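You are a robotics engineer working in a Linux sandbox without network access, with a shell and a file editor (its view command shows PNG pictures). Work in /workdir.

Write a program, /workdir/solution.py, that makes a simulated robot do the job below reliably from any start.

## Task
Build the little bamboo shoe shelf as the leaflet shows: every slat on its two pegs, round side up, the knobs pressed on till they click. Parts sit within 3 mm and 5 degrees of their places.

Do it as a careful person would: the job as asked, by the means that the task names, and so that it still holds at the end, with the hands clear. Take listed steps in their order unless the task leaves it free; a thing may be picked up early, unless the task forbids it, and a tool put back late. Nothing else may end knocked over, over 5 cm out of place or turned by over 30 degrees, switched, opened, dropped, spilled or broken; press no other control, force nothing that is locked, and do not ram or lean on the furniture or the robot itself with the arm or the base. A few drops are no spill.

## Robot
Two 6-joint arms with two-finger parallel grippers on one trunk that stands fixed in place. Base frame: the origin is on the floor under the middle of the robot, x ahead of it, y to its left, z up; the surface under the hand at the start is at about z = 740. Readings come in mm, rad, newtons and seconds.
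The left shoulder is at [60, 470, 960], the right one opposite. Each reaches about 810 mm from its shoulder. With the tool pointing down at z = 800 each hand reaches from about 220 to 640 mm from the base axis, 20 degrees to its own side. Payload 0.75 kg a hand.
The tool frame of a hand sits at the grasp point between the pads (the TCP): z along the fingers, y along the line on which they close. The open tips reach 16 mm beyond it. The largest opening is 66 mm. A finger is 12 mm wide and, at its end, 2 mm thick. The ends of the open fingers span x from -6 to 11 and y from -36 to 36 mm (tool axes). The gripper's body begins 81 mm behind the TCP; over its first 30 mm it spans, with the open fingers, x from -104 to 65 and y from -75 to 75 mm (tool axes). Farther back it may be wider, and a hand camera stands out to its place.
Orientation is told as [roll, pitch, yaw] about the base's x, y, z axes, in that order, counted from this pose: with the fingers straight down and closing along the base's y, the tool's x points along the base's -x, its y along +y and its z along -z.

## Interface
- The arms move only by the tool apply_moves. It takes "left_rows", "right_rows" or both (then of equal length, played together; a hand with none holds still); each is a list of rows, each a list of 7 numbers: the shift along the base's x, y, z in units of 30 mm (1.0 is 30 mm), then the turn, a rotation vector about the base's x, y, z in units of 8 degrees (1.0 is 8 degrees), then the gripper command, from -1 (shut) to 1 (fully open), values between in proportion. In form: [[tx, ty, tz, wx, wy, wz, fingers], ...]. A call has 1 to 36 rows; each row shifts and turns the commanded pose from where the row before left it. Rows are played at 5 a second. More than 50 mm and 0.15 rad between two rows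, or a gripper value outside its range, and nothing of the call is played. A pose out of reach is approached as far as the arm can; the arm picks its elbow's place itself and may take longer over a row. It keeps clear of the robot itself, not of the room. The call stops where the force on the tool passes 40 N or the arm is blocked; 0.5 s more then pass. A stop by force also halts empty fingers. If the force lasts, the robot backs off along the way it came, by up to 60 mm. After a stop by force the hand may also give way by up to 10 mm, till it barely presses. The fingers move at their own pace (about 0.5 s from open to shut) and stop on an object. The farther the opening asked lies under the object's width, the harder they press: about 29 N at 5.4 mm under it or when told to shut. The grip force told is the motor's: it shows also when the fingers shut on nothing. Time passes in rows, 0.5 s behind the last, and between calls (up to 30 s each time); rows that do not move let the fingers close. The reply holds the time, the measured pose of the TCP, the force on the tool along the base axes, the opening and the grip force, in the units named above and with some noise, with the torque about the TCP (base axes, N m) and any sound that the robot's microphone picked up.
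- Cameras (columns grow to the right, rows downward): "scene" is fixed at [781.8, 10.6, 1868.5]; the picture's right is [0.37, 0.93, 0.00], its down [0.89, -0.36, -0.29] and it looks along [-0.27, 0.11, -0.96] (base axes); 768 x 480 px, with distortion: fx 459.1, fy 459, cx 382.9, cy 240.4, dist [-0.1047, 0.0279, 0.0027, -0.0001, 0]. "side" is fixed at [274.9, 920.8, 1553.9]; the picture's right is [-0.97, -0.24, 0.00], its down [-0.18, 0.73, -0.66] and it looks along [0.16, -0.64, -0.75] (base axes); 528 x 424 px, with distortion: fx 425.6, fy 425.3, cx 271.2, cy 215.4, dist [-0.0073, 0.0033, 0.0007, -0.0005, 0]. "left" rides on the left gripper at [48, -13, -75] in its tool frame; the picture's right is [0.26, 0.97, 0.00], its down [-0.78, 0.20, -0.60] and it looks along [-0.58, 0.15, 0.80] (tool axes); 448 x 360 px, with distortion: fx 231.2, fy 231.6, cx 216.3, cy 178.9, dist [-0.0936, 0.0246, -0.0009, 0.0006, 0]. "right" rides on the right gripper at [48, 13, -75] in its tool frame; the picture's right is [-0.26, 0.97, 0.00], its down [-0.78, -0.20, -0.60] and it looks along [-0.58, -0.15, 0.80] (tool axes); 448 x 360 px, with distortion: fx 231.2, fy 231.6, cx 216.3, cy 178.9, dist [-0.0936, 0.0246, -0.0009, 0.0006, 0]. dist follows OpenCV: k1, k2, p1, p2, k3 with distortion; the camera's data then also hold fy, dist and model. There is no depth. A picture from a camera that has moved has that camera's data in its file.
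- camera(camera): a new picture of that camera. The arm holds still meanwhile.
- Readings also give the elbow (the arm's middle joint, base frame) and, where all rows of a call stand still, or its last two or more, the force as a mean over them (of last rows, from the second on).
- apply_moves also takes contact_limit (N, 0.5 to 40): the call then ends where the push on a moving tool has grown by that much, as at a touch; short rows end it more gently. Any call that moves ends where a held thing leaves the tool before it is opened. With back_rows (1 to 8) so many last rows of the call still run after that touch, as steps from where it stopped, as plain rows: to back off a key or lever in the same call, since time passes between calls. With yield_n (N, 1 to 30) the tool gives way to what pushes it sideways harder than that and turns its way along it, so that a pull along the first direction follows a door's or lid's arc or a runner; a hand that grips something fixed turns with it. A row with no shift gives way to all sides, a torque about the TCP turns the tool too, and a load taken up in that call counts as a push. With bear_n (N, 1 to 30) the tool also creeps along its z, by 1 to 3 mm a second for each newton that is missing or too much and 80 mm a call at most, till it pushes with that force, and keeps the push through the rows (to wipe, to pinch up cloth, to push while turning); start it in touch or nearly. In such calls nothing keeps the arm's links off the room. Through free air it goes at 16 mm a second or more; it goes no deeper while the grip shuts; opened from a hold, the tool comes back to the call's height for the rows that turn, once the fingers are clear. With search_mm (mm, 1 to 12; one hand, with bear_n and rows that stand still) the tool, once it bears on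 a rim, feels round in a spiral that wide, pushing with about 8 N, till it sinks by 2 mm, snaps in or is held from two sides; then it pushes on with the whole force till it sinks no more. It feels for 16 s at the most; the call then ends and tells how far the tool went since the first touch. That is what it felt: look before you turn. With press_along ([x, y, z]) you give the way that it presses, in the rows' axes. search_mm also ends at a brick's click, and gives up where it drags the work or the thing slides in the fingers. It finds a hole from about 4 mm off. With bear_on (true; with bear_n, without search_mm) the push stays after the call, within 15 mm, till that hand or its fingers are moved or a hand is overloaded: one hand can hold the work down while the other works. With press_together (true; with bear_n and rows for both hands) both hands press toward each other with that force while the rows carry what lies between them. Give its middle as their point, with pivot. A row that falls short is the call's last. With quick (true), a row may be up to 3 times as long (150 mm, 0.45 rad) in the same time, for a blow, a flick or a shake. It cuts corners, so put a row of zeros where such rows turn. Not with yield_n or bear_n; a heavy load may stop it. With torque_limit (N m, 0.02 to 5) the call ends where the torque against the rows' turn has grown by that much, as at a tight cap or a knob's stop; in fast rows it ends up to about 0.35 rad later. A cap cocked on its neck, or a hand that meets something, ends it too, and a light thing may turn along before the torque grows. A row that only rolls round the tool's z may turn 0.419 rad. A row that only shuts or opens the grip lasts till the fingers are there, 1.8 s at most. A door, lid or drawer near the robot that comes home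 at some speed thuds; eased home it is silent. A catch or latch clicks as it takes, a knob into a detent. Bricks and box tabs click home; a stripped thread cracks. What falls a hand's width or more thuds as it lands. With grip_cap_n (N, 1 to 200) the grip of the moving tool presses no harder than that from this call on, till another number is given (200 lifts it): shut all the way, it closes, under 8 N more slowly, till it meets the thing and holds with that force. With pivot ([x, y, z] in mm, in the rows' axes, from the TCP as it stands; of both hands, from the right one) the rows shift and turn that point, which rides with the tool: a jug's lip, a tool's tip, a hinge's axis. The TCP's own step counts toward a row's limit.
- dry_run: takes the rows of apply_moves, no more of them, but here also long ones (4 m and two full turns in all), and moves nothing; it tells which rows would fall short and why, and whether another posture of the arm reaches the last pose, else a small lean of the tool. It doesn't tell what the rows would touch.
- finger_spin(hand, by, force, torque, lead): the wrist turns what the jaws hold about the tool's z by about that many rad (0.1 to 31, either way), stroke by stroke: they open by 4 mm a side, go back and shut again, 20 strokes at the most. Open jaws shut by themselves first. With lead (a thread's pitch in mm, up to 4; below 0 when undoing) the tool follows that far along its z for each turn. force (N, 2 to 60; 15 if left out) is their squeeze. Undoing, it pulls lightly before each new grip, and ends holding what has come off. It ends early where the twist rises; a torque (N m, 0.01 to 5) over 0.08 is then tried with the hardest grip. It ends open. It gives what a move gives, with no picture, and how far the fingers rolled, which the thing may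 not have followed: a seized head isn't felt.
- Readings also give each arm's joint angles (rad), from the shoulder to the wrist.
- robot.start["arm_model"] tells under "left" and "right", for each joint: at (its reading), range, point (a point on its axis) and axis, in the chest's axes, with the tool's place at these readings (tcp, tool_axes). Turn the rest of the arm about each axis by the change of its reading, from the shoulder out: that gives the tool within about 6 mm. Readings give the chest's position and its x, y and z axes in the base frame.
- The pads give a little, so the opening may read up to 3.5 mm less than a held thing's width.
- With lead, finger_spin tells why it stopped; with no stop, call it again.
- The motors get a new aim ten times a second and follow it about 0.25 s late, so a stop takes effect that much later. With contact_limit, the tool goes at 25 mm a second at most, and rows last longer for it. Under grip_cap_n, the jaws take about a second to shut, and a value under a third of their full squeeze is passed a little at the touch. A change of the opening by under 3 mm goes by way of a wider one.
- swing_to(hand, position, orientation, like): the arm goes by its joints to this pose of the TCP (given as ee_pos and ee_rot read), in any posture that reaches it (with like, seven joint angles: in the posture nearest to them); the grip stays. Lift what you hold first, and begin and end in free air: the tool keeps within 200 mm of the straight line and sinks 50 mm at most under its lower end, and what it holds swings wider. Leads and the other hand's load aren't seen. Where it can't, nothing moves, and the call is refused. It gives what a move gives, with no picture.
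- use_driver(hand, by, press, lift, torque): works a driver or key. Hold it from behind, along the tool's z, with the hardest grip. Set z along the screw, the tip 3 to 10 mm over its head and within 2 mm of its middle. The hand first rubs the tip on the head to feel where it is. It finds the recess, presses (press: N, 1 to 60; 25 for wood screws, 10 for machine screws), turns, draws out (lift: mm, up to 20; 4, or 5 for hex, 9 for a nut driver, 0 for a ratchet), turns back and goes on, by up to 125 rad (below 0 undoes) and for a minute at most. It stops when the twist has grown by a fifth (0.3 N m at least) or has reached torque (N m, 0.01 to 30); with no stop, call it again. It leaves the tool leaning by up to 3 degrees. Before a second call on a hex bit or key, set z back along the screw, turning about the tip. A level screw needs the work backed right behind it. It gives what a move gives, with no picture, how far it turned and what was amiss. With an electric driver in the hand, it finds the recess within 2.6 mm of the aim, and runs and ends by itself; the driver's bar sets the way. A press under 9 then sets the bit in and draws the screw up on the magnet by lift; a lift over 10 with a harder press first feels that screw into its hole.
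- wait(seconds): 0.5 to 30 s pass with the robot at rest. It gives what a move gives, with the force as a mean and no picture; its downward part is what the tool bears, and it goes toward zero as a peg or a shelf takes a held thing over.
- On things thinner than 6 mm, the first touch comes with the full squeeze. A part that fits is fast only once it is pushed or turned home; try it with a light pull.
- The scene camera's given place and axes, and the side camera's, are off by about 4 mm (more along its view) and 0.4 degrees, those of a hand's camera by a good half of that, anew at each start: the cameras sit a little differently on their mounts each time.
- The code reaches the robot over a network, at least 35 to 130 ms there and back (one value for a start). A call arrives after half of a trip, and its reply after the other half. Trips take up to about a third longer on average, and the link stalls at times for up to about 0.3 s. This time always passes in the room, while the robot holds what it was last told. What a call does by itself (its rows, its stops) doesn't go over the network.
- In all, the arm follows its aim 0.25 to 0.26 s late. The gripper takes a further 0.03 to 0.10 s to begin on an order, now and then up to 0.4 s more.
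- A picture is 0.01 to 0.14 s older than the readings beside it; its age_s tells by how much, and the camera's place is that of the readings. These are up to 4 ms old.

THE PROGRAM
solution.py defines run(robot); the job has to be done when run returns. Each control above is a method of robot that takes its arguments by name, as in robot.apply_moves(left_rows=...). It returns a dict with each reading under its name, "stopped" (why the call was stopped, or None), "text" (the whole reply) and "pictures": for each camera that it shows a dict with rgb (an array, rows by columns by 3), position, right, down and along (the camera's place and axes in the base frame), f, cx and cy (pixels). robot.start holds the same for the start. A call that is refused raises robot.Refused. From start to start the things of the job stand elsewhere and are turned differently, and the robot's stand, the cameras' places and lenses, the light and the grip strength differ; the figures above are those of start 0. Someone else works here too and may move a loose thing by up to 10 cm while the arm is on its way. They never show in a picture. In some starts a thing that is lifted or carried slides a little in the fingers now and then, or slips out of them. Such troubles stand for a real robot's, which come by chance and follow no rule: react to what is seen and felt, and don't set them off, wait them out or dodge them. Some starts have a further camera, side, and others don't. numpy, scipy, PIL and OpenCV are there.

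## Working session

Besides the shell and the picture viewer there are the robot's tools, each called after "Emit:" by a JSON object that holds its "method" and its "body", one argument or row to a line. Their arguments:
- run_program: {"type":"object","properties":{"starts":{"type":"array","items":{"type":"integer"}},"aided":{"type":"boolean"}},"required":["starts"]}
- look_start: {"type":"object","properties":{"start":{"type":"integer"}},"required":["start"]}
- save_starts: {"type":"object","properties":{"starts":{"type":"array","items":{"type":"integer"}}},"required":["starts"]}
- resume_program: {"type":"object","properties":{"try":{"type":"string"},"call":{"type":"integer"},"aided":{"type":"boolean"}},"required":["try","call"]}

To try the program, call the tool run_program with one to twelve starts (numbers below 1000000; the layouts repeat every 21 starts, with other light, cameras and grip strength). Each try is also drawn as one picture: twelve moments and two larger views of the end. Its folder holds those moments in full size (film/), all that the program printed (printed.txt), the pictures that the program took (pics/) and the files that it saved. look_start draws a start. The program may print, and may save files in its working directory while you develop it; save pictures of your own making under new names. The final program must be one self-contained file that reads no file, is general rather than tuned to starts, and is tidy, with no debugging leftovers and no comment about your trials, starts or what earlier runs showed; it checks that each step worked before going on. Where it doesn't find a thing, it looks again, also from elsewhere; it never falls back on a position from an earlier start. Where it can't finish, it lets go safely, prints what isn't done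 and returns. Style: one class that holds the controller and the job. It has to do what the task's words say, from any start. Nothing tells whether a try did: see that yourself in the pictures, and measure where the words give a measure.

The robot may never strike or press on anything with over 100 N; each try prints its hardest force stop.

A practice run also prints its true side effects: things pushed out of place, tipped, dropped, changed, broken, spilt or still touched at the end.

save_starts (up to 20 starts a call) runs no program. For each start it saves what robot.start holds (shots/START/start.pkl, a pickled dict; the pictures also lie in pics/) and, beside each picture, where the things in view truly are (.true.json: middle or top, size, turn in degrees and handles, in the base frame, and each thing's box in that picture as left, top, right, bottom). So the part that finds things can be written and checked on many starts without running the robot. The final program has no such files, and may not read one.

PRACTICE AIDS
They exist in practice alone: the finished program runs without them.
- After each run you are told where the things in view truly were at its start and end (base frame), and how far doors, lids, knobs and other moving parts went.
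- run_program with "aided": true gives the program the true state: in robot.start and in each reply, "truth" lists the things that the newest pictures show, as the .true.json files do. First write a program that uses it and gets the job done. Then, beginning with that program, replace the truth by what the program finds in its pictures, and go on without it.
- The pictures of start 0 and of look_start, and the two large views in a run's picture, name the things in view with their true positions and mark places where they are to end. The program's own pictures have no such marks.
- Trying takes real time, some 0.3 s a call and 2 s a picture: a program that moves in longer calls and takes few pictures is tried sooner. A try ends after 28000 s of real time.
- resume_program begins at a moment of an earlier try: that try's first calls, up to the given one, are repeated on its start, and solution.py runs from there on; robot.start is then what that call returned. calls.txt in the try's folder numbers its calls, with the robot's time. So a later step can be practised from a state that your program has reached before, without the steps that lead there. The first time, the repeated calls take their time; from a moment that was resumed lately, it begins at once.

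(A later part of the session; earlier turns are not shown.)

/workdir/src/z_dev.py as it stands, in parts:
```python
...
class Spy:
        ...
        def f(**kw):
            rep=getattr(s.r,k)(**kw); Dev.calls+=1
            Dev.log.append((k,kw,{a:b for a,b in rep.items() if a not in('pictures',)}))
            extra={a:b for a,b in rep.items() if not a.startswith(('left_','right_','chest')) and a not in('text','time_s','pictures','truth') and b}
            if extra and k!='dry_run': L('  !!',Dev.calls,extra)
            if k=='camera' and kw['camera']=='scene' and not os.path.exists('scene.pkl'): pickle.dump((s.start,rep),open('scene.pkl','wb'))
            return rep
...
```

Emit:
{"method": "run_program", "body": {
  "starts": [0,1,2,3,4,5,6,7,8,9,10]
}}

```text
start 0: the program ran to its end; ended at 97 s after 31 calls; force stops 0; side effects: none; picture: runs/007_start0/film.png
truly, at the start (base frame, mm): shelf frame middle [436.0, 130.0, 763.0], turned -93.0 degrees; bamboo slat middle [347.0, 336.0, 744.0], turned -90.0 degrees; bamboo slat middle [361.0, -69.0, 744.0], turned -90.0 degrees; bamboo slat middle [343.0, 394.0, 744.0], turned -90.0 degrees; bamboo slat middle [412.0, -116.0, 744.0], turned -95.0 degrees; bamboo slat middle [363.0, 438.0, 744.0], turned -93.0 degrees; bamboo slat middle [336.0, -183.0, 744.0], turned -94.0 degrees; bamboo slat middle [358.0, 511.0, 744.0], turned -85.0 degrees; bamboo slat middle [672.0, -222.0, 744.0], turned 43.0 degrees; bamboo slat middle [352.0, 590.0, 744.0], turned 80.0 degrees; bamboo slat middle [473.0, -290.0, 744.0], turned -84.0 degrees; top rail middle [300.0, 139.0, 755.0], turned -88.0 degrees; top rail middle [594.0, 300.0, 755.0], turned 91.0 degrees; bamboo post middle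 [513.0, 549.0, 829.0], turned -92.0 degrees; bamboo post middle [510.0, 493.0, 829.0], turned -92.0 degrees; bamboo post middle [508.0, 437.0, 829.0], turned -92.0 degrees
truly, at the end (base frame, mm): shelf frame middle [436.0, 130.0, 763.0], turned -93.0 degrees; bamboo slat middle [347.0, 336.0, 744.0], turned -90.0 degrees; bamboo slat middle [361.0, -69.0, 744.0], turned -90.0 degrees; bamboo slat middle [343.0, 394.0, 744.0], turned -90.0 degrees; bamboo slat middle [412.0, -116.0, 744.0], turned -95.0 degrees; bamboo slat middle [363.0, 438.0, 744.0], turned -93.0 degrees; bamboo slat middle [336.0, -183.0, 744.0], turned -94.0 degrees; bamboo slat middle [358.0, 511.0, 744.0], turned -85.0 degrees; bamboo slat middle [672.0, -222.0, 744.0], turned 43.0 degrees; bamboo slat middle [352.0, 590.0, 744.0], turned 80.0 degrees; bamboo slat middle [473.0, -290.0, 744.0], turned -84.0 degrees; top rail middle [300.0, 139.0, 755.0], turned -88.0 degrees; top rail middle [594.0, 300.0, 755.0], turned 91.0 degrees; bamboo post middle [513.0, 549.0, 829.0], turned -92.0 degrees; bamboo post middle [510.0, 493.0, 829.0], turned -92.0 degrees; bamboo post middle [508.0, 437.0, 829.0], turned -92.0 degrees

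start 1: the program ran to its end; ended at 93 s after 32 calls; force stops 0; side effects: none; picture: runs/007_start1/film.png
truly, at the start (base frame, mm): shelf frame middle [479.0, 132.0, 763.0], turned -93.0 degrees; bamboo slat middle [376.0, 339.0, 744.0], turned -94.0 degrees; bamboo slat middle [396.0, -66.0, 744.0], turned -89.0 degrees; bamboo slat middle [401.0, 398.0, 744.0], turned -88.0 degrees; bamboo slat middle [409.0, -153.0, 744.0], turned -76.0 degrees; bamboo slat middle [417.0, 450.0, 744.0], turned -85.0 degrees; bamboo slat middle [550.0, -189.0, 744.0], turned -165.0 degrees; bamboo slat middle [407.0, 498.0, 744.0], turned -90.0 degrees; bamboo slat middle [667.0, -282.0, 744.0], turned -170.0 degrees; bamboo slat middle [429.0, 563.0, 744.0], turned -79.0 degrees; bamboo slat middle [382.0, -226.0, 744.0], turned -100.0 degrees; top rail middle [315.0, 131.0, 755.0], turned -85.0 degrees; top rail middle [647.0, 121.0, 755.0], turned -85.0 degrees; bamboo post middle [573.0, 514.0, 829.0], turned -68.0 degrees; bamboo post middle [594.0, 462.0, 829.0], turned -68.0 degrees; bamboo post middle [616.0, 410.0, 829.0], turned -68.0 degrees
truly, at the end (base frame, mm): shelf frame middle [479.0, 132.0, 763.0], turned -93.0 degrees; bamboo slat middle [376.0, 339.0, 744.0], turned -94.0 degrees; bamboo slat middle [396.0, -66.0, 744.0], turned -89.0 degrees; bamboo slat middle [401.0, 398.0, 744.0], turned -88.0 degrees; bamboo slat middle [409.0, -153.0, 744.0], turned -76.0 degrees; bamboo slat middle [417.0, 450.0, 744.0], turned -85.0 degrees; bamboo slat middle [550.0, -189.0, 744.0], turned -165.0 degrees; bamboo slat middle [407.0, 498.0, 744.0], turned -90.0 degrees; bamboo slat middle [667.0, -282.0, 744.0], turned -170.0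 degrees; bamboo slat middle [429.0, 563.0, 744.0], turned -79.0 degrees; bamboo slat middle [382.0, -226.0, 744.0], turned -100.0 degrees; top rail middle [315.0, 131.0, 755.0], turned -85.0 degrees; top rail middle [647.0, 121.0, 755.0], turned -85.0 degrees; bamboo post middle [573.0, 514.0, 829.0], turned -68.0 degrees; bamboo post middle [594.0, 462.0, 829.0], turned -68.0 degrees; bamboo post middle [616.0, 410.0, 829.0], turned -68.0 degrees

start 2: the program ran to its end; ended at 99 s after 31 calls; force stops 0; side effects: none; picture: runs/007_start2/film.png
truly, at the start (base frame, mm): shelf frame middle [425.0, 34.0, 763.0], turned -91.0 degrees; bamboo slat middle [360.0, 244.0, 744.0], turned -88.0 degrees; bamboo slat middle [689.0, -277.0, 744.0], turned 153.0 degrees; bamboo slat middle [366.0, 322.0, 744.0], turned -99.0 degrees; bamboo slat middle [361.0, -224.0, 744.0], turned -85.0 degrees; bamboo slat middle [586.0, 390.0, 744.0], turned 178.0 degrees; bamboo slat middle [363.0, -275.0, 744.0], turned -90.0 degrees; bamboo slat middle [365.0, 384.0, 744.0], turned -84.0 degrees; bamboo slat middle [333.0, -342.0, 744.0], turned -91.0 degrees; bamboo slat middle [382.0, 500.0, 744.0], turned -85.0 degrees; bamboo slat middle [556.0, -314.0, 744.0], turned -30.0 degrees; top rail middle [274.0, 33.0, 755.0], turned -87.0 degrees; top rail middle [558.0, 45.0, 755.0], turned -93.0 degrees; bamboo post middle [520.0, 424.0, 829.0], turned -90.0 degrees; bamboo post middle [520.0, 368.0, 829.0], turned -90.0 degrees; bamboo post middle [520.0, 312.0, 829.0], turned -90.0 degrees
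truly, at the end (base frame, mm): shelf frame middle [425.0, 34.0, 763.0], turned -91.0 degrees; bamboo slat middle [360.0, 244.0, 744.0], turned -88.0 degrees; bamboo slat middle [689.0, -277.0, 744.0], turned 153.0 degrees; bamboo slat middle [366.0, 322.0, 744.0], turned -99.0 degrees; bamboo slat middle [361.0, -224.0, 744.0], turned -85.0 degrees; bamboo slat middle [586.0, 390.0, 744.0], turned 178.0 degrees; bamboo slat middle [363.0, -275.0, 744.0], turned -90.0 degrees; bamboo slat middle [365.0, 384.0, 744.0], turned -84.0 degrees; bamboo slat middle [333.0, -342.0, 744.0], turned -91.0 degrees; bamboo slat middle [382.0, 500.0, 744.0], turned -85.0 degrees; bamboo slat middle [556.0, -314.0, 744.0], turned -30.0 degrees; top rail middle [274.0, 33.0, 755.0], turned -87.0 degrees; top rail middle [558.0, 45.0, 755.0], turned -93.0 degrees; bamboo post middle [520.0, 424.0, 829.0], turned -90.0 degrees; bamboo post middle [520.0, 368.0, 829.0], turned -90.0 degrees; bamboo post middle [520.0, 312.0, 829.0], turned -90.0 degrees

start 3: the program ran to its end; ended at 94 s after 30 calls; force stops 0; side effects: none; picture: runs/007_start3/film.png
truly, at the start (base frame, mm): shelf frame middle [458.0, 24.0, 763.0], turned -90.0 degrees; bamboo slat middle [343.0, 229.0, 744.0], turned -85.0 degrees; bamboo slat middle [329.0, -175.0, 744.0], turned -88.0 degrees; bamboo slat middle [359.0, 280.0, 744.0], turned -86.0 degrees; bamboo slat middle [376.0, -231.0, 744.0], turned -85.0 degrees; bamboo slat middle [357.0, 347.0, 744.0], turned -92.0 degrees; bamboo slat middle [381.0, -399.0, 744.0], turned 96.0 degrees; bamboo slat middle [362.0, 407.0, 744.0], turned -91.0 degrees; bamboo slat middle [324.0, -313.0, 744.0], turned -94.0 degrees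; bamboo slat middle [372.0, 495.0, 744.0], turned -99.0 degrees; bamboo slat middle [585.0, -451.0, 744.0], turned 11.0 degrees; top rail middle [281.0, 29.0, 755.0], turned -95.0 degrees; top rail middle [583.0, 35.0, 755.0], turned -90.0 degrees; bamboo post middle [528.0, 424.0, 829.0], turned -99.0 degrees; bamboo post middle [518.0, 368.0, 829.0], turned -99.0 degrees; bamboo post middle [509.0, 313.0, 829.0], turned -99.0 degrees
truly, at the end (base frame, mm): shelf frame middle [458.0, 24.0, 763.0], turned -90.0 degrees; bamboo slat middle [343.0, 229.0, 744.0], turned -85.0 degrees; bamboo slat middle [329.0, -175.0, 744.0], turned -88.0 degrees; bamboo slat middle [359.0, 280.0, 744.0], turned -86.0 degrees; bamboo slat middle [376.0, -231.0, 744.0], turned -85.0 degrees; bamboo slat middle [357.0, 347.0, 744.0], turned -92.0 degrees; bamboo slat middle [381.0, -399.0, 744.0], turned 96.0 degrees; bamboo slat middle [362.0, 407.0, 744.0], turned -91.0 degrees; bamboo slat middle [324.0, -313.0, 744.0], turned -94.0 degrees; bamboo slat middle [372.0, 495.0, 744.0], turned -99.0 degrees; bamboo slat middle [585.0, -451.0, 744.0], turned 11.0 degrees; top rail middle [281.0, 29.0, 755.0], turned -95.0 degrees; top rail middle [583.0, 35.0, 755.0], turned -90.0 degrees; bamboo post middle [528.0, 424.0, 829.0], turned -99.0 degrees; bamboo post middle [518.0, 368.0, 829.0], turned -99.0 degrees; bamboo post middle [509.0, 313.0, 829.0], turned -99.0 degrees

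start 4: the program ran to its end; ended at 88 s after 30 calls; force stops 0; side effects: none; picture: runs/007_start4/film.png
truly, at the start (base frame, mm): shelf frame middle [490.0, 131.0, 763.0], turned -94.0 degrees; bamboo slat middle [391.0, 341.0, 744.0], turned -98.0 degrees; bamboo slat middle [373.0, -80.0, 744.0], turned -93.0 degrees; bamboo slat middle [409.0, 392.0, 744.0], turned -90.0 degrees; bamboo slat middle [439.0, -132.0, 744.0], turned -90.0 degrees; bamboo slat middle [368.0, 444.0, 744.0], turned -94.0 degrees; bamboo slat middle [423.0, -172.0, 744.0], turned -89.0 degrees; bamboo slat middle [369.0, 538.0, 744.0], turned -73.0 degrees; bamboo slat middle [502.0, -222.0, 744.0], turned -87.0 degrees; bamboo slat middle [697.0, 476.0, 744.0], turned -21.0 degrees; bamboo slat middle [420.0, -273.0, 744.0], turned -93.0 degrees; top rail middle [341.0, 127.0, 755.0], turned -91.0 degrees; top rail middle [640.0, 136.0, 755.0], turned -90.0 degrees; bamboo post middle [547.0, 542.0, 829.0], turned -83.0 degrees; bamboo post middle [553.0, 486.0, 829.0], turned -83.0 degrees; bamboo post middle [560.0, 430.0, 829.0], turned -83.0 degrees
truly, at the end (base frame, mm): shelf frame middle [490.0, 131.0, 763.0], turned -94.0 degrees; bamboo slat middle [391.0, 341.0, 744.0], turned -98.0 degrees; bamboo slat middle [373.0, -80.0, 744.0], turned -93.0 degrees; bamboo slat middle [409.0, 392.0, 744.0], turned -90.0 degrees; bamboo slat middle [439.0, -132.0, 744.0], turned -90.0 degrees; bamboo slat middle [368.0, 444.0, 744.0], turned -94.0 degrees; bamboo slat middle [423.0, -172.0, 744.0], turned -89.0 degrees; bamboo slat middle [369.0, 538.0, 744.0], turned -73.0 degrees; bamboo slat middle [502.0, -222.0, 744.0], turned -87.0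 degrees; bamboo slat middle [697.0, 476.0, 744.0], turned -21.0 degrees; bamboo slat middle [420.0, -273.0, 744.0], turned -93.0 degrees; top rail middle [341.0, 127.0, 755.0], turned -91.0 degrees; top rail middle [640.0, 136.0, 755.0], turned -90.0 degrees; bamboo post middle [547.0, 542.0, 829.0], turned -83.0 degrees; bamboo post middle [553.0, 486.0, 829.0], turned -83.0 degrees; bamboo post middle [560.0, 430.0, 829.0], turned -83.0 degrees

start 5: the program ran to its end; ended at 93 s after 31 calls; force stops 0; side effects: none; picture: runs/007_start5/film.png
truly, at the start (base frame, mm): shelf frame middle [441.0, 80.0, 763.0], turned -91.0 degrees; bamboo slat middle [367.0, 283.0, 744.0], turned -92.0 degrees; bamboo slat middle [342.0, -129.0, 744.0], turned -87.0 degrees; bamboo slat middle [329.0, 331.0, 744.0], turned -91.0 degrees; bamboo slat middle [362.0, -172.0, 744.0], turned -90.0 degrees; bamboo slat middle [328.0, 404.0, 744.0], turned 89.0 degrees; bamboo slat middle [576.0, -352.0, 744.0], turned 166.0 degrees; bamboo slat middle [324.0, 461.0, 744.0], turned -90.0 degrees; bamboo slat middle [371.0, -292.0, 744.0], turned -90.0 degrees; bamboo slat middle [359.0, 513.0, 744.0], turned -86.0 degrees; bamboo slat middle [436.0, -353.0, 744.0], turned -89.0 degrees; top rail middle [278.0, 82.0, 755.0], turned -88.0 degrees; top rail middle [591.0, 78.0, 755.0], turned -82.0 degrees; bamboo post middle [515.0, 478.0, 829.0], turned -77.0 degrees; bamboo post middle [527.0, 423.0, 829.0], turned -77.0 degrees; bamboo post middle [540.0, 368.0, 829.0], turned -77.0 degrees
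truly, at the end (base frame, mm): shelf frame middle [441.0, 80.0, 763.0], turned -91.0 degrees; bamboo slat middle [367.0, 283.0, 744.0], turned -92.0 degrees; bamboo slat middle [342.0, -129.0, 744.0], turned -87.0 degrees; bamboo slat middle [329.0, 331.0, 744.0], turned -91.0 degrees; bamboo slat middle [362.0, -172.0, 744.0], turned -90.0 degrees; bamboo slat middle [328.0, 404.0, 744.0], turned 89.0 degrees; bamboo slat middle [576.0, -352.0, 744.0], turned 166.0 degrees; bamboo slat middle [324.0, 461.0, 744.0], turned -90.0 degrees; bamboo slat middle [371.0, -292.0, 744.0], turned -90.0 degrees; bamboo slat middle [359.0, 513.0, 744.0], turned -86.0 degrees; bamboo slat middle [436.0, -353.0, 744.0], turned -89.0 degrees; top rail middle [278.0, 82.0, 755.0], turned -88.0 degrees; top rail middle [591.0, 78.0, 755.0], turned -82.0 degrees; bamboo post middle [515.0, 478.0, 829.0], turned -77.0 degrees; bamboo post middle [527.0, 423.0, 829.0], turned -77.0 degrees; bamboo post middle [540.0, 368.0, 829.0], turned -77.0 degrees

start 6: the program ran to its end; ended at 93 s after 32 calls; force stops 0; side effects: none; picture: runs/007_start6/film.png
truly, at the start (base frame, mm): shelf frame middle [446.0, 82.0, 763.0], turned -91.0 degrees; bamboo slat middle [360.0, 289.0, 744.0], turned -90.0 degrees; bamboo slat middle [664.0, -330.0, 744.0], turned -161.0 degrees; bamboo slat middle [356.0, 347.0, 744.0], turned -86.0 degrees; bamboo slat middle [347.0, -166.0, 744.0], turned -59.0 degrees; bamboo slat middle [351.0, 398.0, 744.0], turned -95.0 degrees; bamboo slat middle [249.0, 31.0, 744.0], turned 5.0 degrees; bamboo slat middle [366.0, 488.0, 744.0], turned -107.0 degrees; bamboo slat middle [363.0, -277.0, 744.0], turned -86.0 degrees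; bamboo slat middle [341.0, 555.0, 744.0], turned -90.0 degrees; bamboo slat middle [324.0, -334.0, 744.0], turned -95.0 degrees; top rail middle [309.0, 100.0, 755.0], turned -93.0 degrees; top rail middle [586.0, 81.0, 755.0], turned -94.0 degrees; bamboo post middle [575.0, 456.0, 829.0], turned -113.0 degrees; bamboo post middle [553.0, 404.0, 829.0], turned -113.0 degrees; bamboo post middle [531.0, 353.0, 829.0], turned -113.0 degrees
truly, at the end (base frame, mm): shelf frame middle [446.0, 82.0, 763.0], turned -91.0 degrees; bamboo slat middle [360.0, 289.0, 744.0], turned -90.0 degrees; bamboo slat middle [664.0, -330.0, 744.0], turned -161.0 degrees; bamboo slat middle [356.0, 347.0, 744.0], turned -86.0 degrees; bamboo slat middle [347.0, -166.0, 744.0], turned -59.0 degrees; bamboo slat middle [351.0, 398.0, 744.0], turned -95.0 degrees; bamboo slat middle [249.0, 31.0, 744.0], turned 5.0 degrees; bamboo slat middle [366.0, 488.0, 744.0], turned -107.0 degrees; bamboo slat middle [363.0, -277.0, 744.0], turned -86.0 degrees; bamboo slat middle [341.0, 555.0, 744.0], turned -90.0 degrees; bamboo slat middle [324.0, -334.0, 744.0], turned -95.0 degrees; top rail middle [309.0, 100.0, 755.0], turned -93.0 degrees; top rail middle [586.0, 81.0, 755.0], turned -94.0 degrees; bamboo post middle [575.0, 456.0, 829.0], turned -113.0 degrees; bamboo post middle [553.0, 404.0, 829.0], turned -113.0 degrees; bamboo post middle [531.0, 353.0, 829.0], turned -113.0 degrees

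start 7: the program ran to its end; ended at 94 s after 32 calls; force stops 0; side effects: none; picture: runs/007_start7/film.png
truly, at the start (base frame, mm): shelf frame middle [455.0, 133.0, 763.0], turned -91.0 degrees; bamboo slat middle [384.0, 343.0, 744.0], turned -90.0 degrees; bamboo slat middle [433.0, -63.0, 744.0], turned -93.0 degrees; bamboo slat middle [371.0, 406.0, 744.0], turned -87.0 degrees; bamboo slat middle [321.0, -125.0, 744.0], turned -96.0 degrees; bamboo slat middle [243.0, 461.0, 744.0], turned -1.0 degrees; bamboo slat middle [574.0, -197.0, 744.0], turned -40.0 degrees; bamboo slat middle [365.0, 456.0, 744.0], turned -93.0 degrees; bamboo slat middle [397.0, -202.0, 744.0], turned -88.0 degrees; bamboo slat middle [386.0, 533.0, 744.0], turned -95.0 degrees; bamboo slat middle [369.0, -264.0, 744.0], turned -86.0 degrees; top rail middle [289.0, 134.0, 755.0], turned -82.0 degrees; top rail middle [590.0, 130.0, 755.0], turned -92.0 degrees; bamboo post middle [537.0, 545.0, 829.0], turned -84.0 degrees; bamboo post middle [542.0, 490.0, 829.0], turned -84.0 degrees; bamboo post middle [548.0, 434.0, 829.0], turned -84.0 degrees
truly, at the end (base frame, mm): shelf frame middle [455.0, 133.0, 763.0], turned -91.0 degrees; bamboo slat middle [384.0, 343.0, 744.0], turned -90.0 degrees; bamboo slat middle [433.0, -63.0, 744.0], turned -93.0 degrees; bamboo slat middle [371.0, 406.0, 744.0], turned -87.0 degrees; bamboo slat middle [321.0, -125.0, 744.0], turned -96.0 degrees; bamboo slat middle [243.0, 461.0, 744.0], turned -1.0 degrees; bamboo slat middle [574.0, -197.0, 744.0], turned -40.0 degrees; bamboo slat middle [365.0, 456.0, 744.0], turned -93.0 degrees; bamboo slat middle [397.0, -202.0, 744.0], turned -88.0 degrees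; bamboo slat middle [386.0, 533.0, 744.0], turned -95.0 degrees; bamboo slat middle [369.0, -264.0, 744.0], turned -86.0 degrees; top rail middle [289.0, 134.0, 755.0], turned -82.0 degrees; top rail middle [590.0, 130.0, 755.0], turned -92.0 degrees; bamboo post middle [537.0, 545.0, 829.0], turned -84.0 degrees; bamboo post middle [542.0, 490.0, 829.0], turned -84.0 degrees; bamboo post middle [548.0, 434.0, 829.0], turned -84.0 degrees

start 8: the program ran to its end; ended at 96 s after 31 calls; force stops 0; side effects: none; picture: runs/007_start8/film.png
truly, at the start (base frame, mm): shelf frame middle [431.0, 72.0, 763.0], turned -89.0 degrees; bamboo slat middle [354.0, 291.0, 744.0], turned -84.0 degrees; bamboo slat middle [361.0, -119.0, 744.0], turned -90.0 degrees; bamboo slat middle [385.0, 344.0, 744.0], turned -92.0 degrees; bamboo slat middle [341.0, -172.0, 744.0], turned -91.0 degrees; bamboo slat middle [362.0, 393.0, 744.0], turned -87.0 degrees; bamboo slat middle [330.0, -258.0, 744.0], turned -94.0 degrees; bamboo slat middle [357.0, 448.0, 744.0], turned -90.0 degrees; bamboo slat middle [506.0, -356.0, 744.0], turned -4.0 degrees; bamboo slat middle [332.0, 507.0, 744.0], turned 86.0 degrees; bamboo slat middle [348.0, -330.0, 744.0], turned -78.0 degrees; top rail middle [275.0, 77.0, 755.0], turned -95.0 degrees; top rail middle [583.0, 85.0, 755.0], turned -90.0 degrees; bamboo post middle [578.0, 460.0, 829.0], turned -107.0 degrees; bamboo post middle [562.0, 407.0, 829.0], turned -107.0 degrees; bamboo post middle [546.0, 353.0, 829.0], turned -107.0 degrees
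truly, at the end (base frame, mm): shelf frame middle [431.0, 72.0, 763.0], turned -89.0 degrees; bamboo slat middle [354.0, 291.0, 744.0], turned -84.0 degrees; bamboo slat middle [361.0, -119.0, 744.0], turned -90.0 degrees; bamboo slat middle [385.0, 344.0, 744.0], turned -92.0 degrees; bamboo slat middle [341.0, -172.0, 744.0], turned -91.0 degrees; bamboo slat middle [362.0, 393.0, 744.0], turned -87.0 degrees; bamboo slat middle [330.0, -258.0, 744.0], turned -94.0 degrees; bamboo slat middle [357.0, 448.0, 744.0], turned -90.0 degrees; bamboo slat middle [506.0, -356.0, 744.0], turned -4.0 degrees; bamboo slat middle [332.0, 507.0, 744.0], turned 86.0 degrees; bamboo slat middle [348.0, -330.0, 744.0], turned -78.0 degrees; top rail middle [275.0, 77.0, 755.0], turned -95.0 degrees; top rail middle [583.0, 85.0, 755.0], turned -90.0 degrees; bamboo post middle [578.0, 460.0, 829.0], turned -107.0 degrees; bamboo post middle [562.0, 407.0, 829.0], turned -107.0 degrees; bamboo post middle [546.0, 353.0, 829.0], turned -107.0 degrees

start 9: the program ran to its end; ended at 93 s after 31 calls; force stops 0; side effects: none; picture: runs/007_start9/film.png
truly, at the start (base frame, mm): shelf frame middle [430.0, 188.0, 763.0], turned -92.0 degrees; bamboo slat middle [359.0, 390.0, 744.0], turned -87.0 degrees; bamboo slat middle [400.0, -11.0, 744.0], turned -89.0 degrees; bamboo slat middle [354.0, 443.0, 744.0], turned -84.0 degrees; bamboo slat middle [373.0, -66.0, 744.0], turned -90.0 degrees; bamboo slat middle [723.0, 489.0, 744.0], turned -12.0 degrees; bamboo slat middle [325.0, -134.0, 744.0], turned -93.0 degrees; bamboo slat middle [335.0, 555.0, 744.0], turned -90.0 degrees; bamboo slat middle [343.0, -190.0, 744.0], turned -92.0 degrees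; bamboo slat middle [349.0, 615.0, 744.0], turned -101.0 degrees; bamboo slat middle [371.0, -252.0, 744.0], turned -87.0 degrees; top rail middle [283.0, 172.0, 755.0], turned -90.0 degrees; top rail middle [595.0, 219.0, 755.0], turned -87.0 degrees; bamboo post middle [498.0, 593.0, 829.0], turned -87.0 degrees; bamboo post middle [501.0, 537.0, 829.0], turned -87.0 degrees; bamboo post middle [504.0, 481.0, 829.0], turned -87.0 degrees
truly, at the end (base frame, mm): shelf frame middle [430.0, 188.0, 763.0], turned -92.0 degrees; bamboo slat middle [359.0, 390.0, 744.0], turned -87.0 degrees; bamboo slat middle [400.0, -11.0, 744.0], turned -89.0 degrees; bamboo slat middle [354.0, 443.0, 744.0], turned -84.0 degrees; bamboo slat middle [373.0, -66.0, 744.0], turned -90.0 degrees; bamboo slat middle [723.0, 489.0, 744.0], turned -12.0 degrees; bamboo slat middle [325.0, -134.0, 744.0], turned -93.0 degrees; bamboo slat middle [335.0, 555.0, 744.0], turned -90.0 degrees; bamboo slat middle [343.0, -190.0, 744.0], turned -92.0 degrees; bamboo slat middle [349.0, 615.0, 744.0], turned -101.0 degrees; bamboo slat middle [371.0, -252.0, 744.0], turned -87.0 degrees; top rail middle [283.0, 172.0, 755.0], turned -90.0 degrees; top rail middle [595.0, 219.0, 755.0], turned -87.0 degrees; bamboo post middle [498.0, 593.0, 829.0], turned -87.0 degrees; bamboo post middle [501.0, 537.0, 829.0], turned -87.0 degrees; bamboo post middle [504.0, 481.0, 829.0], turned -87.0 degrees

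start 10: the program ran to its end; ended at 96 s after 31 calls; force stops 0; side effects: none; picture: runs/007_start10/film.png
truly, at the start (base frame, mm): shelf frame middle [443.0, 140.0, 763.0], turned -93.0 degrees; bamboo slat middle [402.0, 340.0, 744.0], turned -91.0 degrees; bamboo slat middle [513.0, -74.0, 744.0], turned 89.0 degrees; bamboo slat middle [400.0, 399.0, 744.0], turned -93.0 degrees; bamboo slat middle [455.0, -117.0, 744.0], turned -90.0 degrees; bamboo slat middle [411.0, 452.0, 744.0], turned -95.0 degrees; bamboo slat middle [418.0, -169.0, 744.0], turned -92.0 degrees; bamboo slat middle [407.0, 498.0, 744.0], turned -90.0 degrees; bamboo slat middle [425.0, -228.0, 744.0], turned -94.0 degrees; bamboo slat middle [397.0, 584.0, 744.0], turned -84.0 degrees; bamboo slat middle [384.0, -294.0, 744.0], turned -101.0 degrees; top rail middle [288.0, 47.0, 755.0], turned 91.0 degrees; top rail middle [624.0, 138.0, 755.0], turned -91.0 degrees; bamboo post middle [611.0, 520.0, 829.0], turned -111.0 degrees; bamboo post middle [591.0, 467.0, 829.0], turned -111.0 degrees; bamboo post middle [571.0, 415.0, 829.0], turned -111.0 degrees
truly, at the end (base frame, mm): shelf frame middle [443.0, 140.0, 763.0], turned -93.0 degrees; bamboo slat middle [402.0, 340.0, 744.0], turned -91.0 degrees; bamboo slat middle [513.0, -74.0, 744.0], turned 89.0 degrees; bamboo slat middle [400.0, 399.0, 744.0], turned -93.0 degrees; bamboo slat middle [455.0, -117.0, 744.0], turned -90.0 degrees; bamboo slat middle [411.0, 452.0, 744.0], turned -95.0 degrees; bamboo slat middle [418.0, -169.0, 744.0], turned -92.0 degrees; bamboo slat middle [407.0, 498.0, 744.0], turned -90.0 degrees; bamboo slat middle [425.0, -228.0, 744.0], turned -94.0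 degrees; bamboo slat middle [397.0, 584.0, 744.0], turned -84.0 degrees; bamboo slat middle [384.0, -294.0, 744.0], turned -101.0 degrees; top rail middle [288.0, 47.0, 755.0], turned 91.0 degrees; top rail middle [624.0, 138.0, 755.0], turned -91.0 degrees; bamboo post middle [611.0, 520.0, 829.0], turned -111.0 degrees; bamboo post middle [591.0, 467.0, 829.0], turned -111.0 degrees; bamboo post middle [571.0, 415.0, 829.0], turned -111.0 degrees
```

```bash
cd /workdir && cut -c1-330 runs/007_start0/dev.txt; for i in 1 2 3 4 5 6 7 8 9 10; do echo $i $(grep -E "^lost|^real" runs/007_start$i/dev.txt) $(grep -oE "agree [0-9.]+" runs/007_start$i/dev.txt | cut -d' ' -f2) $(grep -c '!!' runs/007_start$i/dev.txt); done
```

```text
  !! 1 {"left joints allow a turn about the tool's z of": [2.967, -2.967]}
  !! 2 {"right joints allow a turn about the tool's z of": [2.967, -2.967]}
  !! 3 {"right joints allow a turn about the tool's z of": [2.967, -2.967]}
  look#1 c4 scene agree 1.00 n0  2.3s
lost [] 2 249.92150217131444
  !! 5 {"left joints allow a turn about the tool's z of": [2.967, -2.967]}
  look#2 c6 left agree 0.99 n16  3.6s
  !! 7 {"left joints allow a turn about the tool's z of": [2.618, -3.316]}
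  look#3 c8 left agree 0.88 n16 post22:0.33/0.25/86 2.6s
  !! 9 {"left joints allow a turn about the tool's z of": [3.84, -2.094]}
  look#4 c10 left agree 0.99 n10  2.9s
  !! 11 {"left joints allow a turn about the tool's z of": [2.269, -3.665]}
  look#5 c12 left agree 0.97 n13  2.2s
[ 13.74  -9.65  10.94 -59.78   6.08 -16.8 ] [ 0.    0.16 -1.17 -4.61  0.74  0.  ] [-5.14  2.53 -1.12 -0.    0.   -0.  ] [-2.25  1.72  2.43 -0.   -0.   -0.  ]
0.45 every row is in reach
0.38 every row is in reach
0.3 every row is in reach
0.24 every row is in reach
0.18 every row is in reach
0.12 every row is in reach
  !! 19 {"left joints allow a turn about the tool's z of": [2.967, -2.967]}
  !! 20 {"left joints allow a turn about the tool's z of": [2.967, -2.967]}
  !! 21 {"right joints allow a turn about the tool's z of": [2.967, -2.967]}
  !! 22 {"right joints allow a turn about the tool's z of": [2.967, -2.967]}
  look#6 c23 right agree 0.96 n21 post22:0.23/0.12/22 2.3s
  !! 24 {"right joints allow a turn about the tool's z of": [3.316, -2.793]}
  look#7 c25 right agree 0.97 n13  2.0s
  !! 26 {"right joints allow a turn about the tool's z of": [2.094, -3.84]}
  look#8 c27 right agree 1.00 n12  1.8s
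  !! 28 {"right joints allow a turn about the tool's z of": [3.665, -2.269]}
  look#9 c29 right agree 0.93 n15 post22:0.21/0.08/14 3.4s
[  0.19 -19.7   30.31  28.48 -10.57 -19.41] [ 0.    0.82 -4.08 -3.95 -4.52  0.  ] [-6.59 -1.51  0.1   0.    0.    0.  ] [ 0.56  1.47 -0.34  0.   -0.    0.  ]
  !! 30 {"right joints allow a turn about the tool's z of": [2.967, -2.967]}
  !! 31 {"right joints allow a turn about the tool's z of": [2.967, -2.967]}
[('frame17', [427.6, 130.8], np.float64(-2.5)), ('holder18', [501.0, 467.4], np.float64(-2.6)), ('post19', [497.4, 382.4], np.float64(-2.6)), ('post20', [499.8, 438.5], np.float64(-2.6)), ('post21', [502.2, 494.6], np.float64(-2.6)), ('post22', [504.1, 550.9], np.float64(-2.6)), ('rail23', [291.8, 139.1], np.float64(1.5)), ('rai
real 151 cpu 26
1 lost [] 2 302.27555493798013 real 149 cpu 24 1.00 0.99 0.96 0.96 0.99 0.96 0.99 0.99 0.93 17
2 lost [] 3 254.16869526799303 real 144 cpu 26 1.00 0.97 0.91 0.97 0.98 0.94 0.99 0.98 0.89 16
3 lost [] 3 250.34957822707227 real 149 cpu 25 1.00 0.98 0.94 0.99 0.97 0.98 0.98 0.99 0.92 15
4 lost [] 2 292.495941914041 real 143 cpu 25 1.00 0.98 0.93 0.97 1.00 0.94 0.99 0.99 0.94 15
5 lost [] 2 261.6180163361247 real 134 cpu 24 1.00 0.98 0.92 0.95 0.99 0.92 0.99 0.99 0.92 16
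6 lost [] 2 247.87676462389047 real 147 cpu 23 1.00 0.98 0.95 0.99 0.99 0.97 0.99 0.98 0.93 17
7 lost [] 2 243.8641336674111 real 135 cpu 25 1.00 0.98 0.89 0.99 0.99 0.65 0.97 0.97 0.93 17
8 lost [] 2 246.31520252216734 real 150 cpu 26 1.00 0.99 0.95 0.99 0.99 0.97 0.99 0.99 0.94 16
9 lost [] 2 247.98659737268483 real 144 cpu 25 1.00 0.99 0.90 0.98 0.99 0.97 0.99 0.98 0.94 16
10 lost [] 1 295.18077742915534 real 144 cpu 27 1.00 0.86 0.65 0.72 0.88 0.60 0.87 0.90 0.53 16
```

```bash
cd /workdir && cat > ov.py <<'E'
import sys,cv2,numpy as np
run,cols,sc=sys.argv[1],int(sys.argv[2]),float(sys.argv[3]); ims=[]
for n in sys.argv[4:]:
    r=run
    if ':' in n: r,n=n.split(':')
    im=cv2.imread(f'runs/{r}/ov/{int(n):03d}.jpg'); im=cv2.resize(im,(int(896*sc),int(720*sc)),interpolation=cv2.INTER_AREA); cv2.putText(im,n,(4,16),0,.6,(0,255,255),2); ims.append(im)
while len(ims)%cols: ims.append(ims[0]*0)
cv2.imwrite('v/a.png',np.vstack([np.hstack(ims[i:i+cols]) for i in range(0,len(ims),cols)]))
E
grep look runs/007_start10/dev.txt | cut -c1-250; python3 ov.py 007_start10 2 0.75 3 9 007_start0:3 007_start7:6
```

```text
  look#1 c4 scene agree 1.00 n0  2.4s
  look#2 c6 left agree 0.86 n19 slat25:0.50/0.50/32 slat29:0.51/0.51/53 3.3s
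  look#3 c8 left agree 0.65 n14 holder18:0.45/0.00/53 slat27:0.29/0.21/112 slat29:0.39/0.12/122 slat34:0.49/0.15/121 2.9s
  look#4 c10 left agree 0.72 n11 slat29:0.49/0.49/125 2.9s
  look#5 c12 left agree 0.88 n14  3.1s
  look#6 c23 right agree 0.60 n20 frame17:0.28/0.16/327 holder18:0.50/0.50/38 rail23:0.53/0.53/110 slat25:0.00/0.00/17 slat28:0.33/0.33/15 slat29:0.00/0.00/38 slat34:0.48/0.48/23 knob35:0.10/0.10/21 knob36:0.30/0.30/10 2.0s
  look#7 c25 right agree 0.87 n12 frame17:0.47/0.11/129 knob36:0.48/0.48/21 knob38:0.35/0.35/20 1.9s
  look#8 c27 right agree 0.90 n14 knob35:0.33/0.33/15 knob38:0.31/0.31/16 2.5s
  look#9 c29 right agree 0.53 n14 frame17:0.42/0.26/365 holder18:0.49/0.49/35 post19:0.38/0.38/39 rail24:0.47/0.47/120 slat25:0.30/0.30/27 slat28:0.52/0.52/42 slat29:0.04/0.00/50 slat34:0.09/0.07/33 3.9s
```

View /workdir/v/a.png

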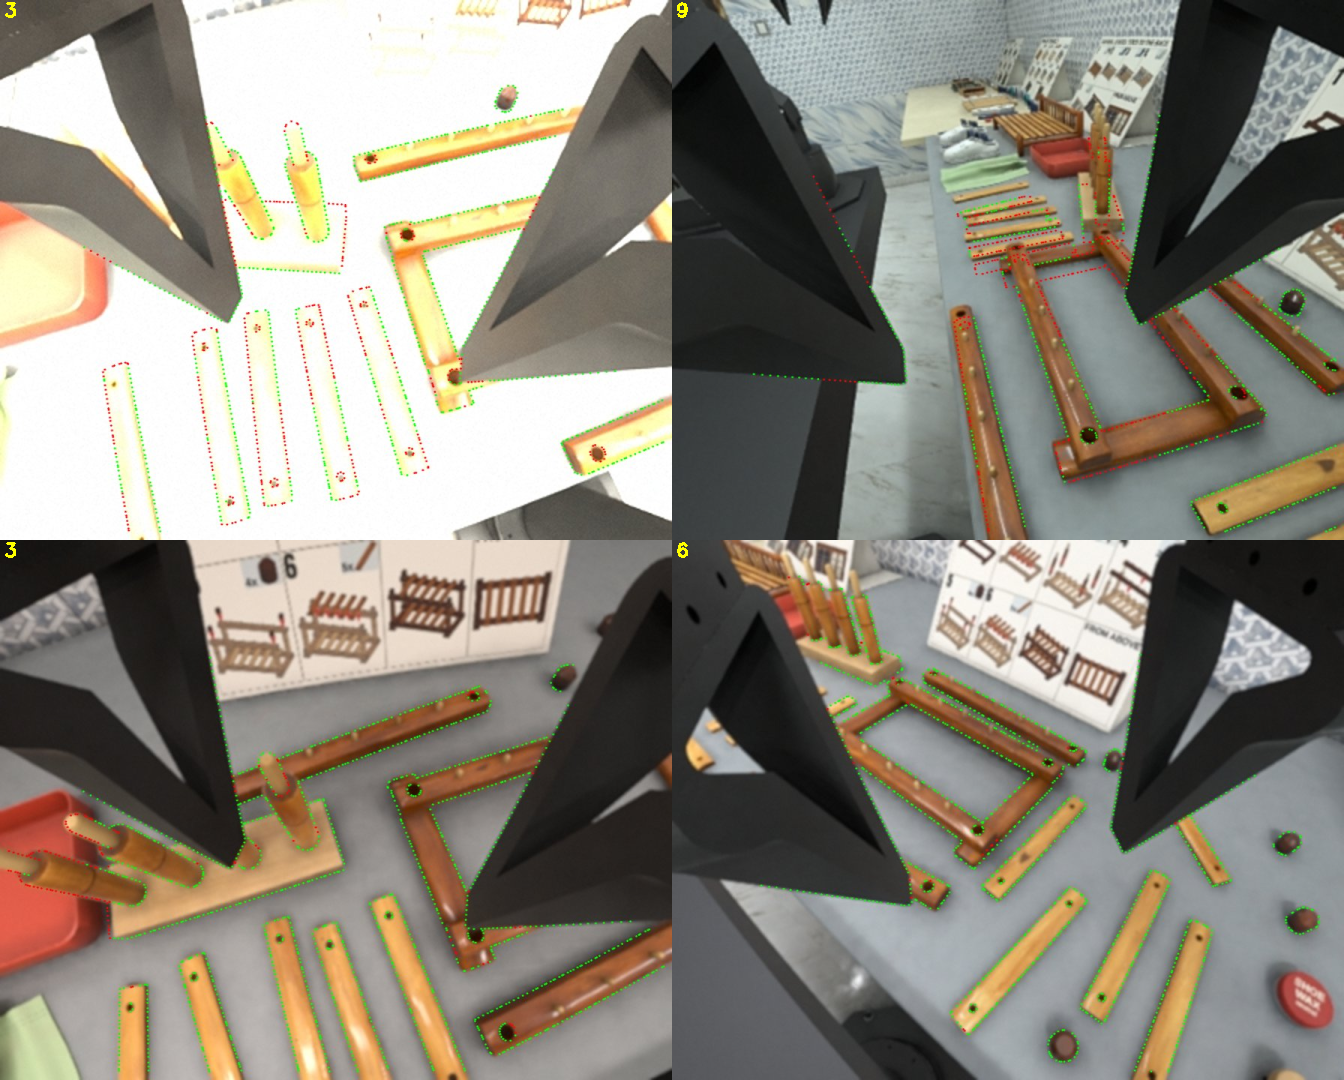

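```bash
cd /workdir && ls runs/007_start10/pics | head -30 | tr '\n' ' '; cat > t12.py <<'E'
import cv2,glob,numpy as np
for s in range(21):
    o=[]
    for c in('scene','side','left','right'):
        im=cv2.imread(f'shots/{s}/pics/000_{c}.png'); o.append(f"{c} {np.percentile(im[...,1],[10,50,90]).astype(int)}")
    print(s,*o)
for s in range(11):
    print(s,[(f[-9:-4].strip('_')[0],int(np.percentile(cv2.imread(f)[...,1],65))) for f in sorted(glob.glob(f'runs/007_start{s}/pics/*.png')) if 'left' in f or 'right' in f])
E
python3 t12.py
```

```text
000_left.json 000_left.png 000_right.json 000_right.png 000_scene.json 000_scene.png 000_side.json 000_side.png 006_scene.json 006_scene.png 009_left.json 009_left.png 011_left.json 011_left.png 014_left.json 014_left.png 016_left.json 016_left.png 030_right.json 030_right.png 032_right.json 032_right.png 035_right.json 035_right.png 037_right.json 037_right.png 0 scene [ 56 124 189] side [ 43 110 174] left [ 33 128 203] right [ 30 123 168]
1 scene [ 67 122 185] side [ 59 118 182] left [ 36 135 198] right [ 31 130 187]
2 scene [ 56 105 171] side [ 46 111 178] left [ 29 105 193] right [ 27 117 173]
3 scene [ 65 121 202] side [ 57 145 234] left [ 31 118 204] right [ 35 138 178]
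4 scene [ 51 102 162] side [ 44  95 165] left [ 24 107 157] right [ 24 108 162]
5 scene [ 57 104 183] side [ 32  86 144] left [ 35 119 188] right [ 29 113 182]
6 scene [ 53 103 155] side [ 46 111 178] left [ 33 117 189] right [ 31 120 171]
7 scene [ 75 133 218] side [ 45 129 213] left [ 39 135 231] right [ 37 143 209]
8 scene [ 64 111 177] side [ 52 101 164] left [ 26  99 164] right [ 24 108 149]
9 scene [ 65 110 173] side [ 58 113 177] left [ 35 127 211] right [ 29 126 183]
10 scene [ 56 114 176] side [ 59 107 162] left [ 98 254 255] right [ 27 118 173]
11 scene [ 51 100 158] side [ 48 101 169] left [ 25  93 175] right [ 26 112 161]
12 scene [ 59 116 178] side [ 47  88 151] left [ 25 108 169] right [ 25 106 149]
13 scene [ 62 129 200] side [ 48 112 174] left [ 31 122 190] right [ 32 130 185]
14 scene [ 66 114 197] side [ 48 106 184] left [ 32 121 207] right [ 32 122 183]
15 scene [ 57 116 188] side [ 47 117 179] left [ 30 105 167] right [ 28 119 188]
16 scene [ 61 129 202] side [ 51 108 175] left [ 28 112 190] right [ 26 118 161]
17 scene [ 63 114 187] side [ 35 112 176] left [ 25 100 178] right [ 23 106 153]
18 scene [ 59 121 190] side [ 42 108 168] left [ 30 112 203] right [ 31 121 162]
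19 scene [ 72 132 216] side [ 41 111 184] left [ 33 114 216] right [ 33 140 199]
20 scene [ 81 138 219] side [ 62 108 179] left [ 34 119 197] right [ 36 139 195]
0 [('l', 149), ('r', 135), ('l', 139), ('l', 139), ('l', 133), ('l', 133), ('r', 140), ('r', 128), ('r', 135), ('r', 141)]
1 [('l', 158), ('r', 145), ('l', 163), ('l', 161), ('l', 166), ('l', 165), ('r', 122), ('r', 128), ('r', 139), ('r', 143)]
2 [('l', 125), ('r', 128), ('l', 125), ('l', 128), ('l', 142), ('l', 118), ('r', 131), ('r', 127), ('r', 151), ('r', 150)]
3 [('l', 137), ('r', 150), ('l', 143), ('l', 139), ('l', 141), ('l', 136), ('r', 165), ('r', 161), ('r', 154), ('r', 155)]
4 [('l', 125), ('r', 118), ('l', 111), ('l', 112), ('l', 112), ('l', 112), ('r', 128), ('r', 137), ('r', 139), ('r', 150)]
5 [('l', 136), ('r', 124), ('l', 125), ('l', 133), ('l', 133), ('l', 136), ('r', 128), ('r', 139), ('r', 134), ('r', 131)]
6 [('l', 140), ('r', 133), ('l', 136), ('l', 132), ('l', 141), ('l', 133), ('r', 134), ('r', 137), ('r', 138), ('r', 133)]
7 [('l', 154), ('r', 155), ('l', 161), ('l', 163), ('l', 164), ('l', 154), ('r', 149), ('r', 157), ('r', 153), ('r', 142)]
8 [('l', 115), ('r', 117), ('l', 112), ('l', 106), ('l', 125), ('l', 104), ('r', 129), ('r', 133), ('r', 140), ('r', 135)]
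9 [('l', 148), ('r', 136), ('l', 129), ('l', 127), ('l', 138), ('l', 137), ('r', 138), ('r', 146), ('r', 144), ('r', 142)]
10 [('l', 255), ('r', 127), ('l', 255), ('l', 255), ('l', 255), ('l', 255), ('r', 137), ('r', 132), ('r', 152), ('r', 138)]
```

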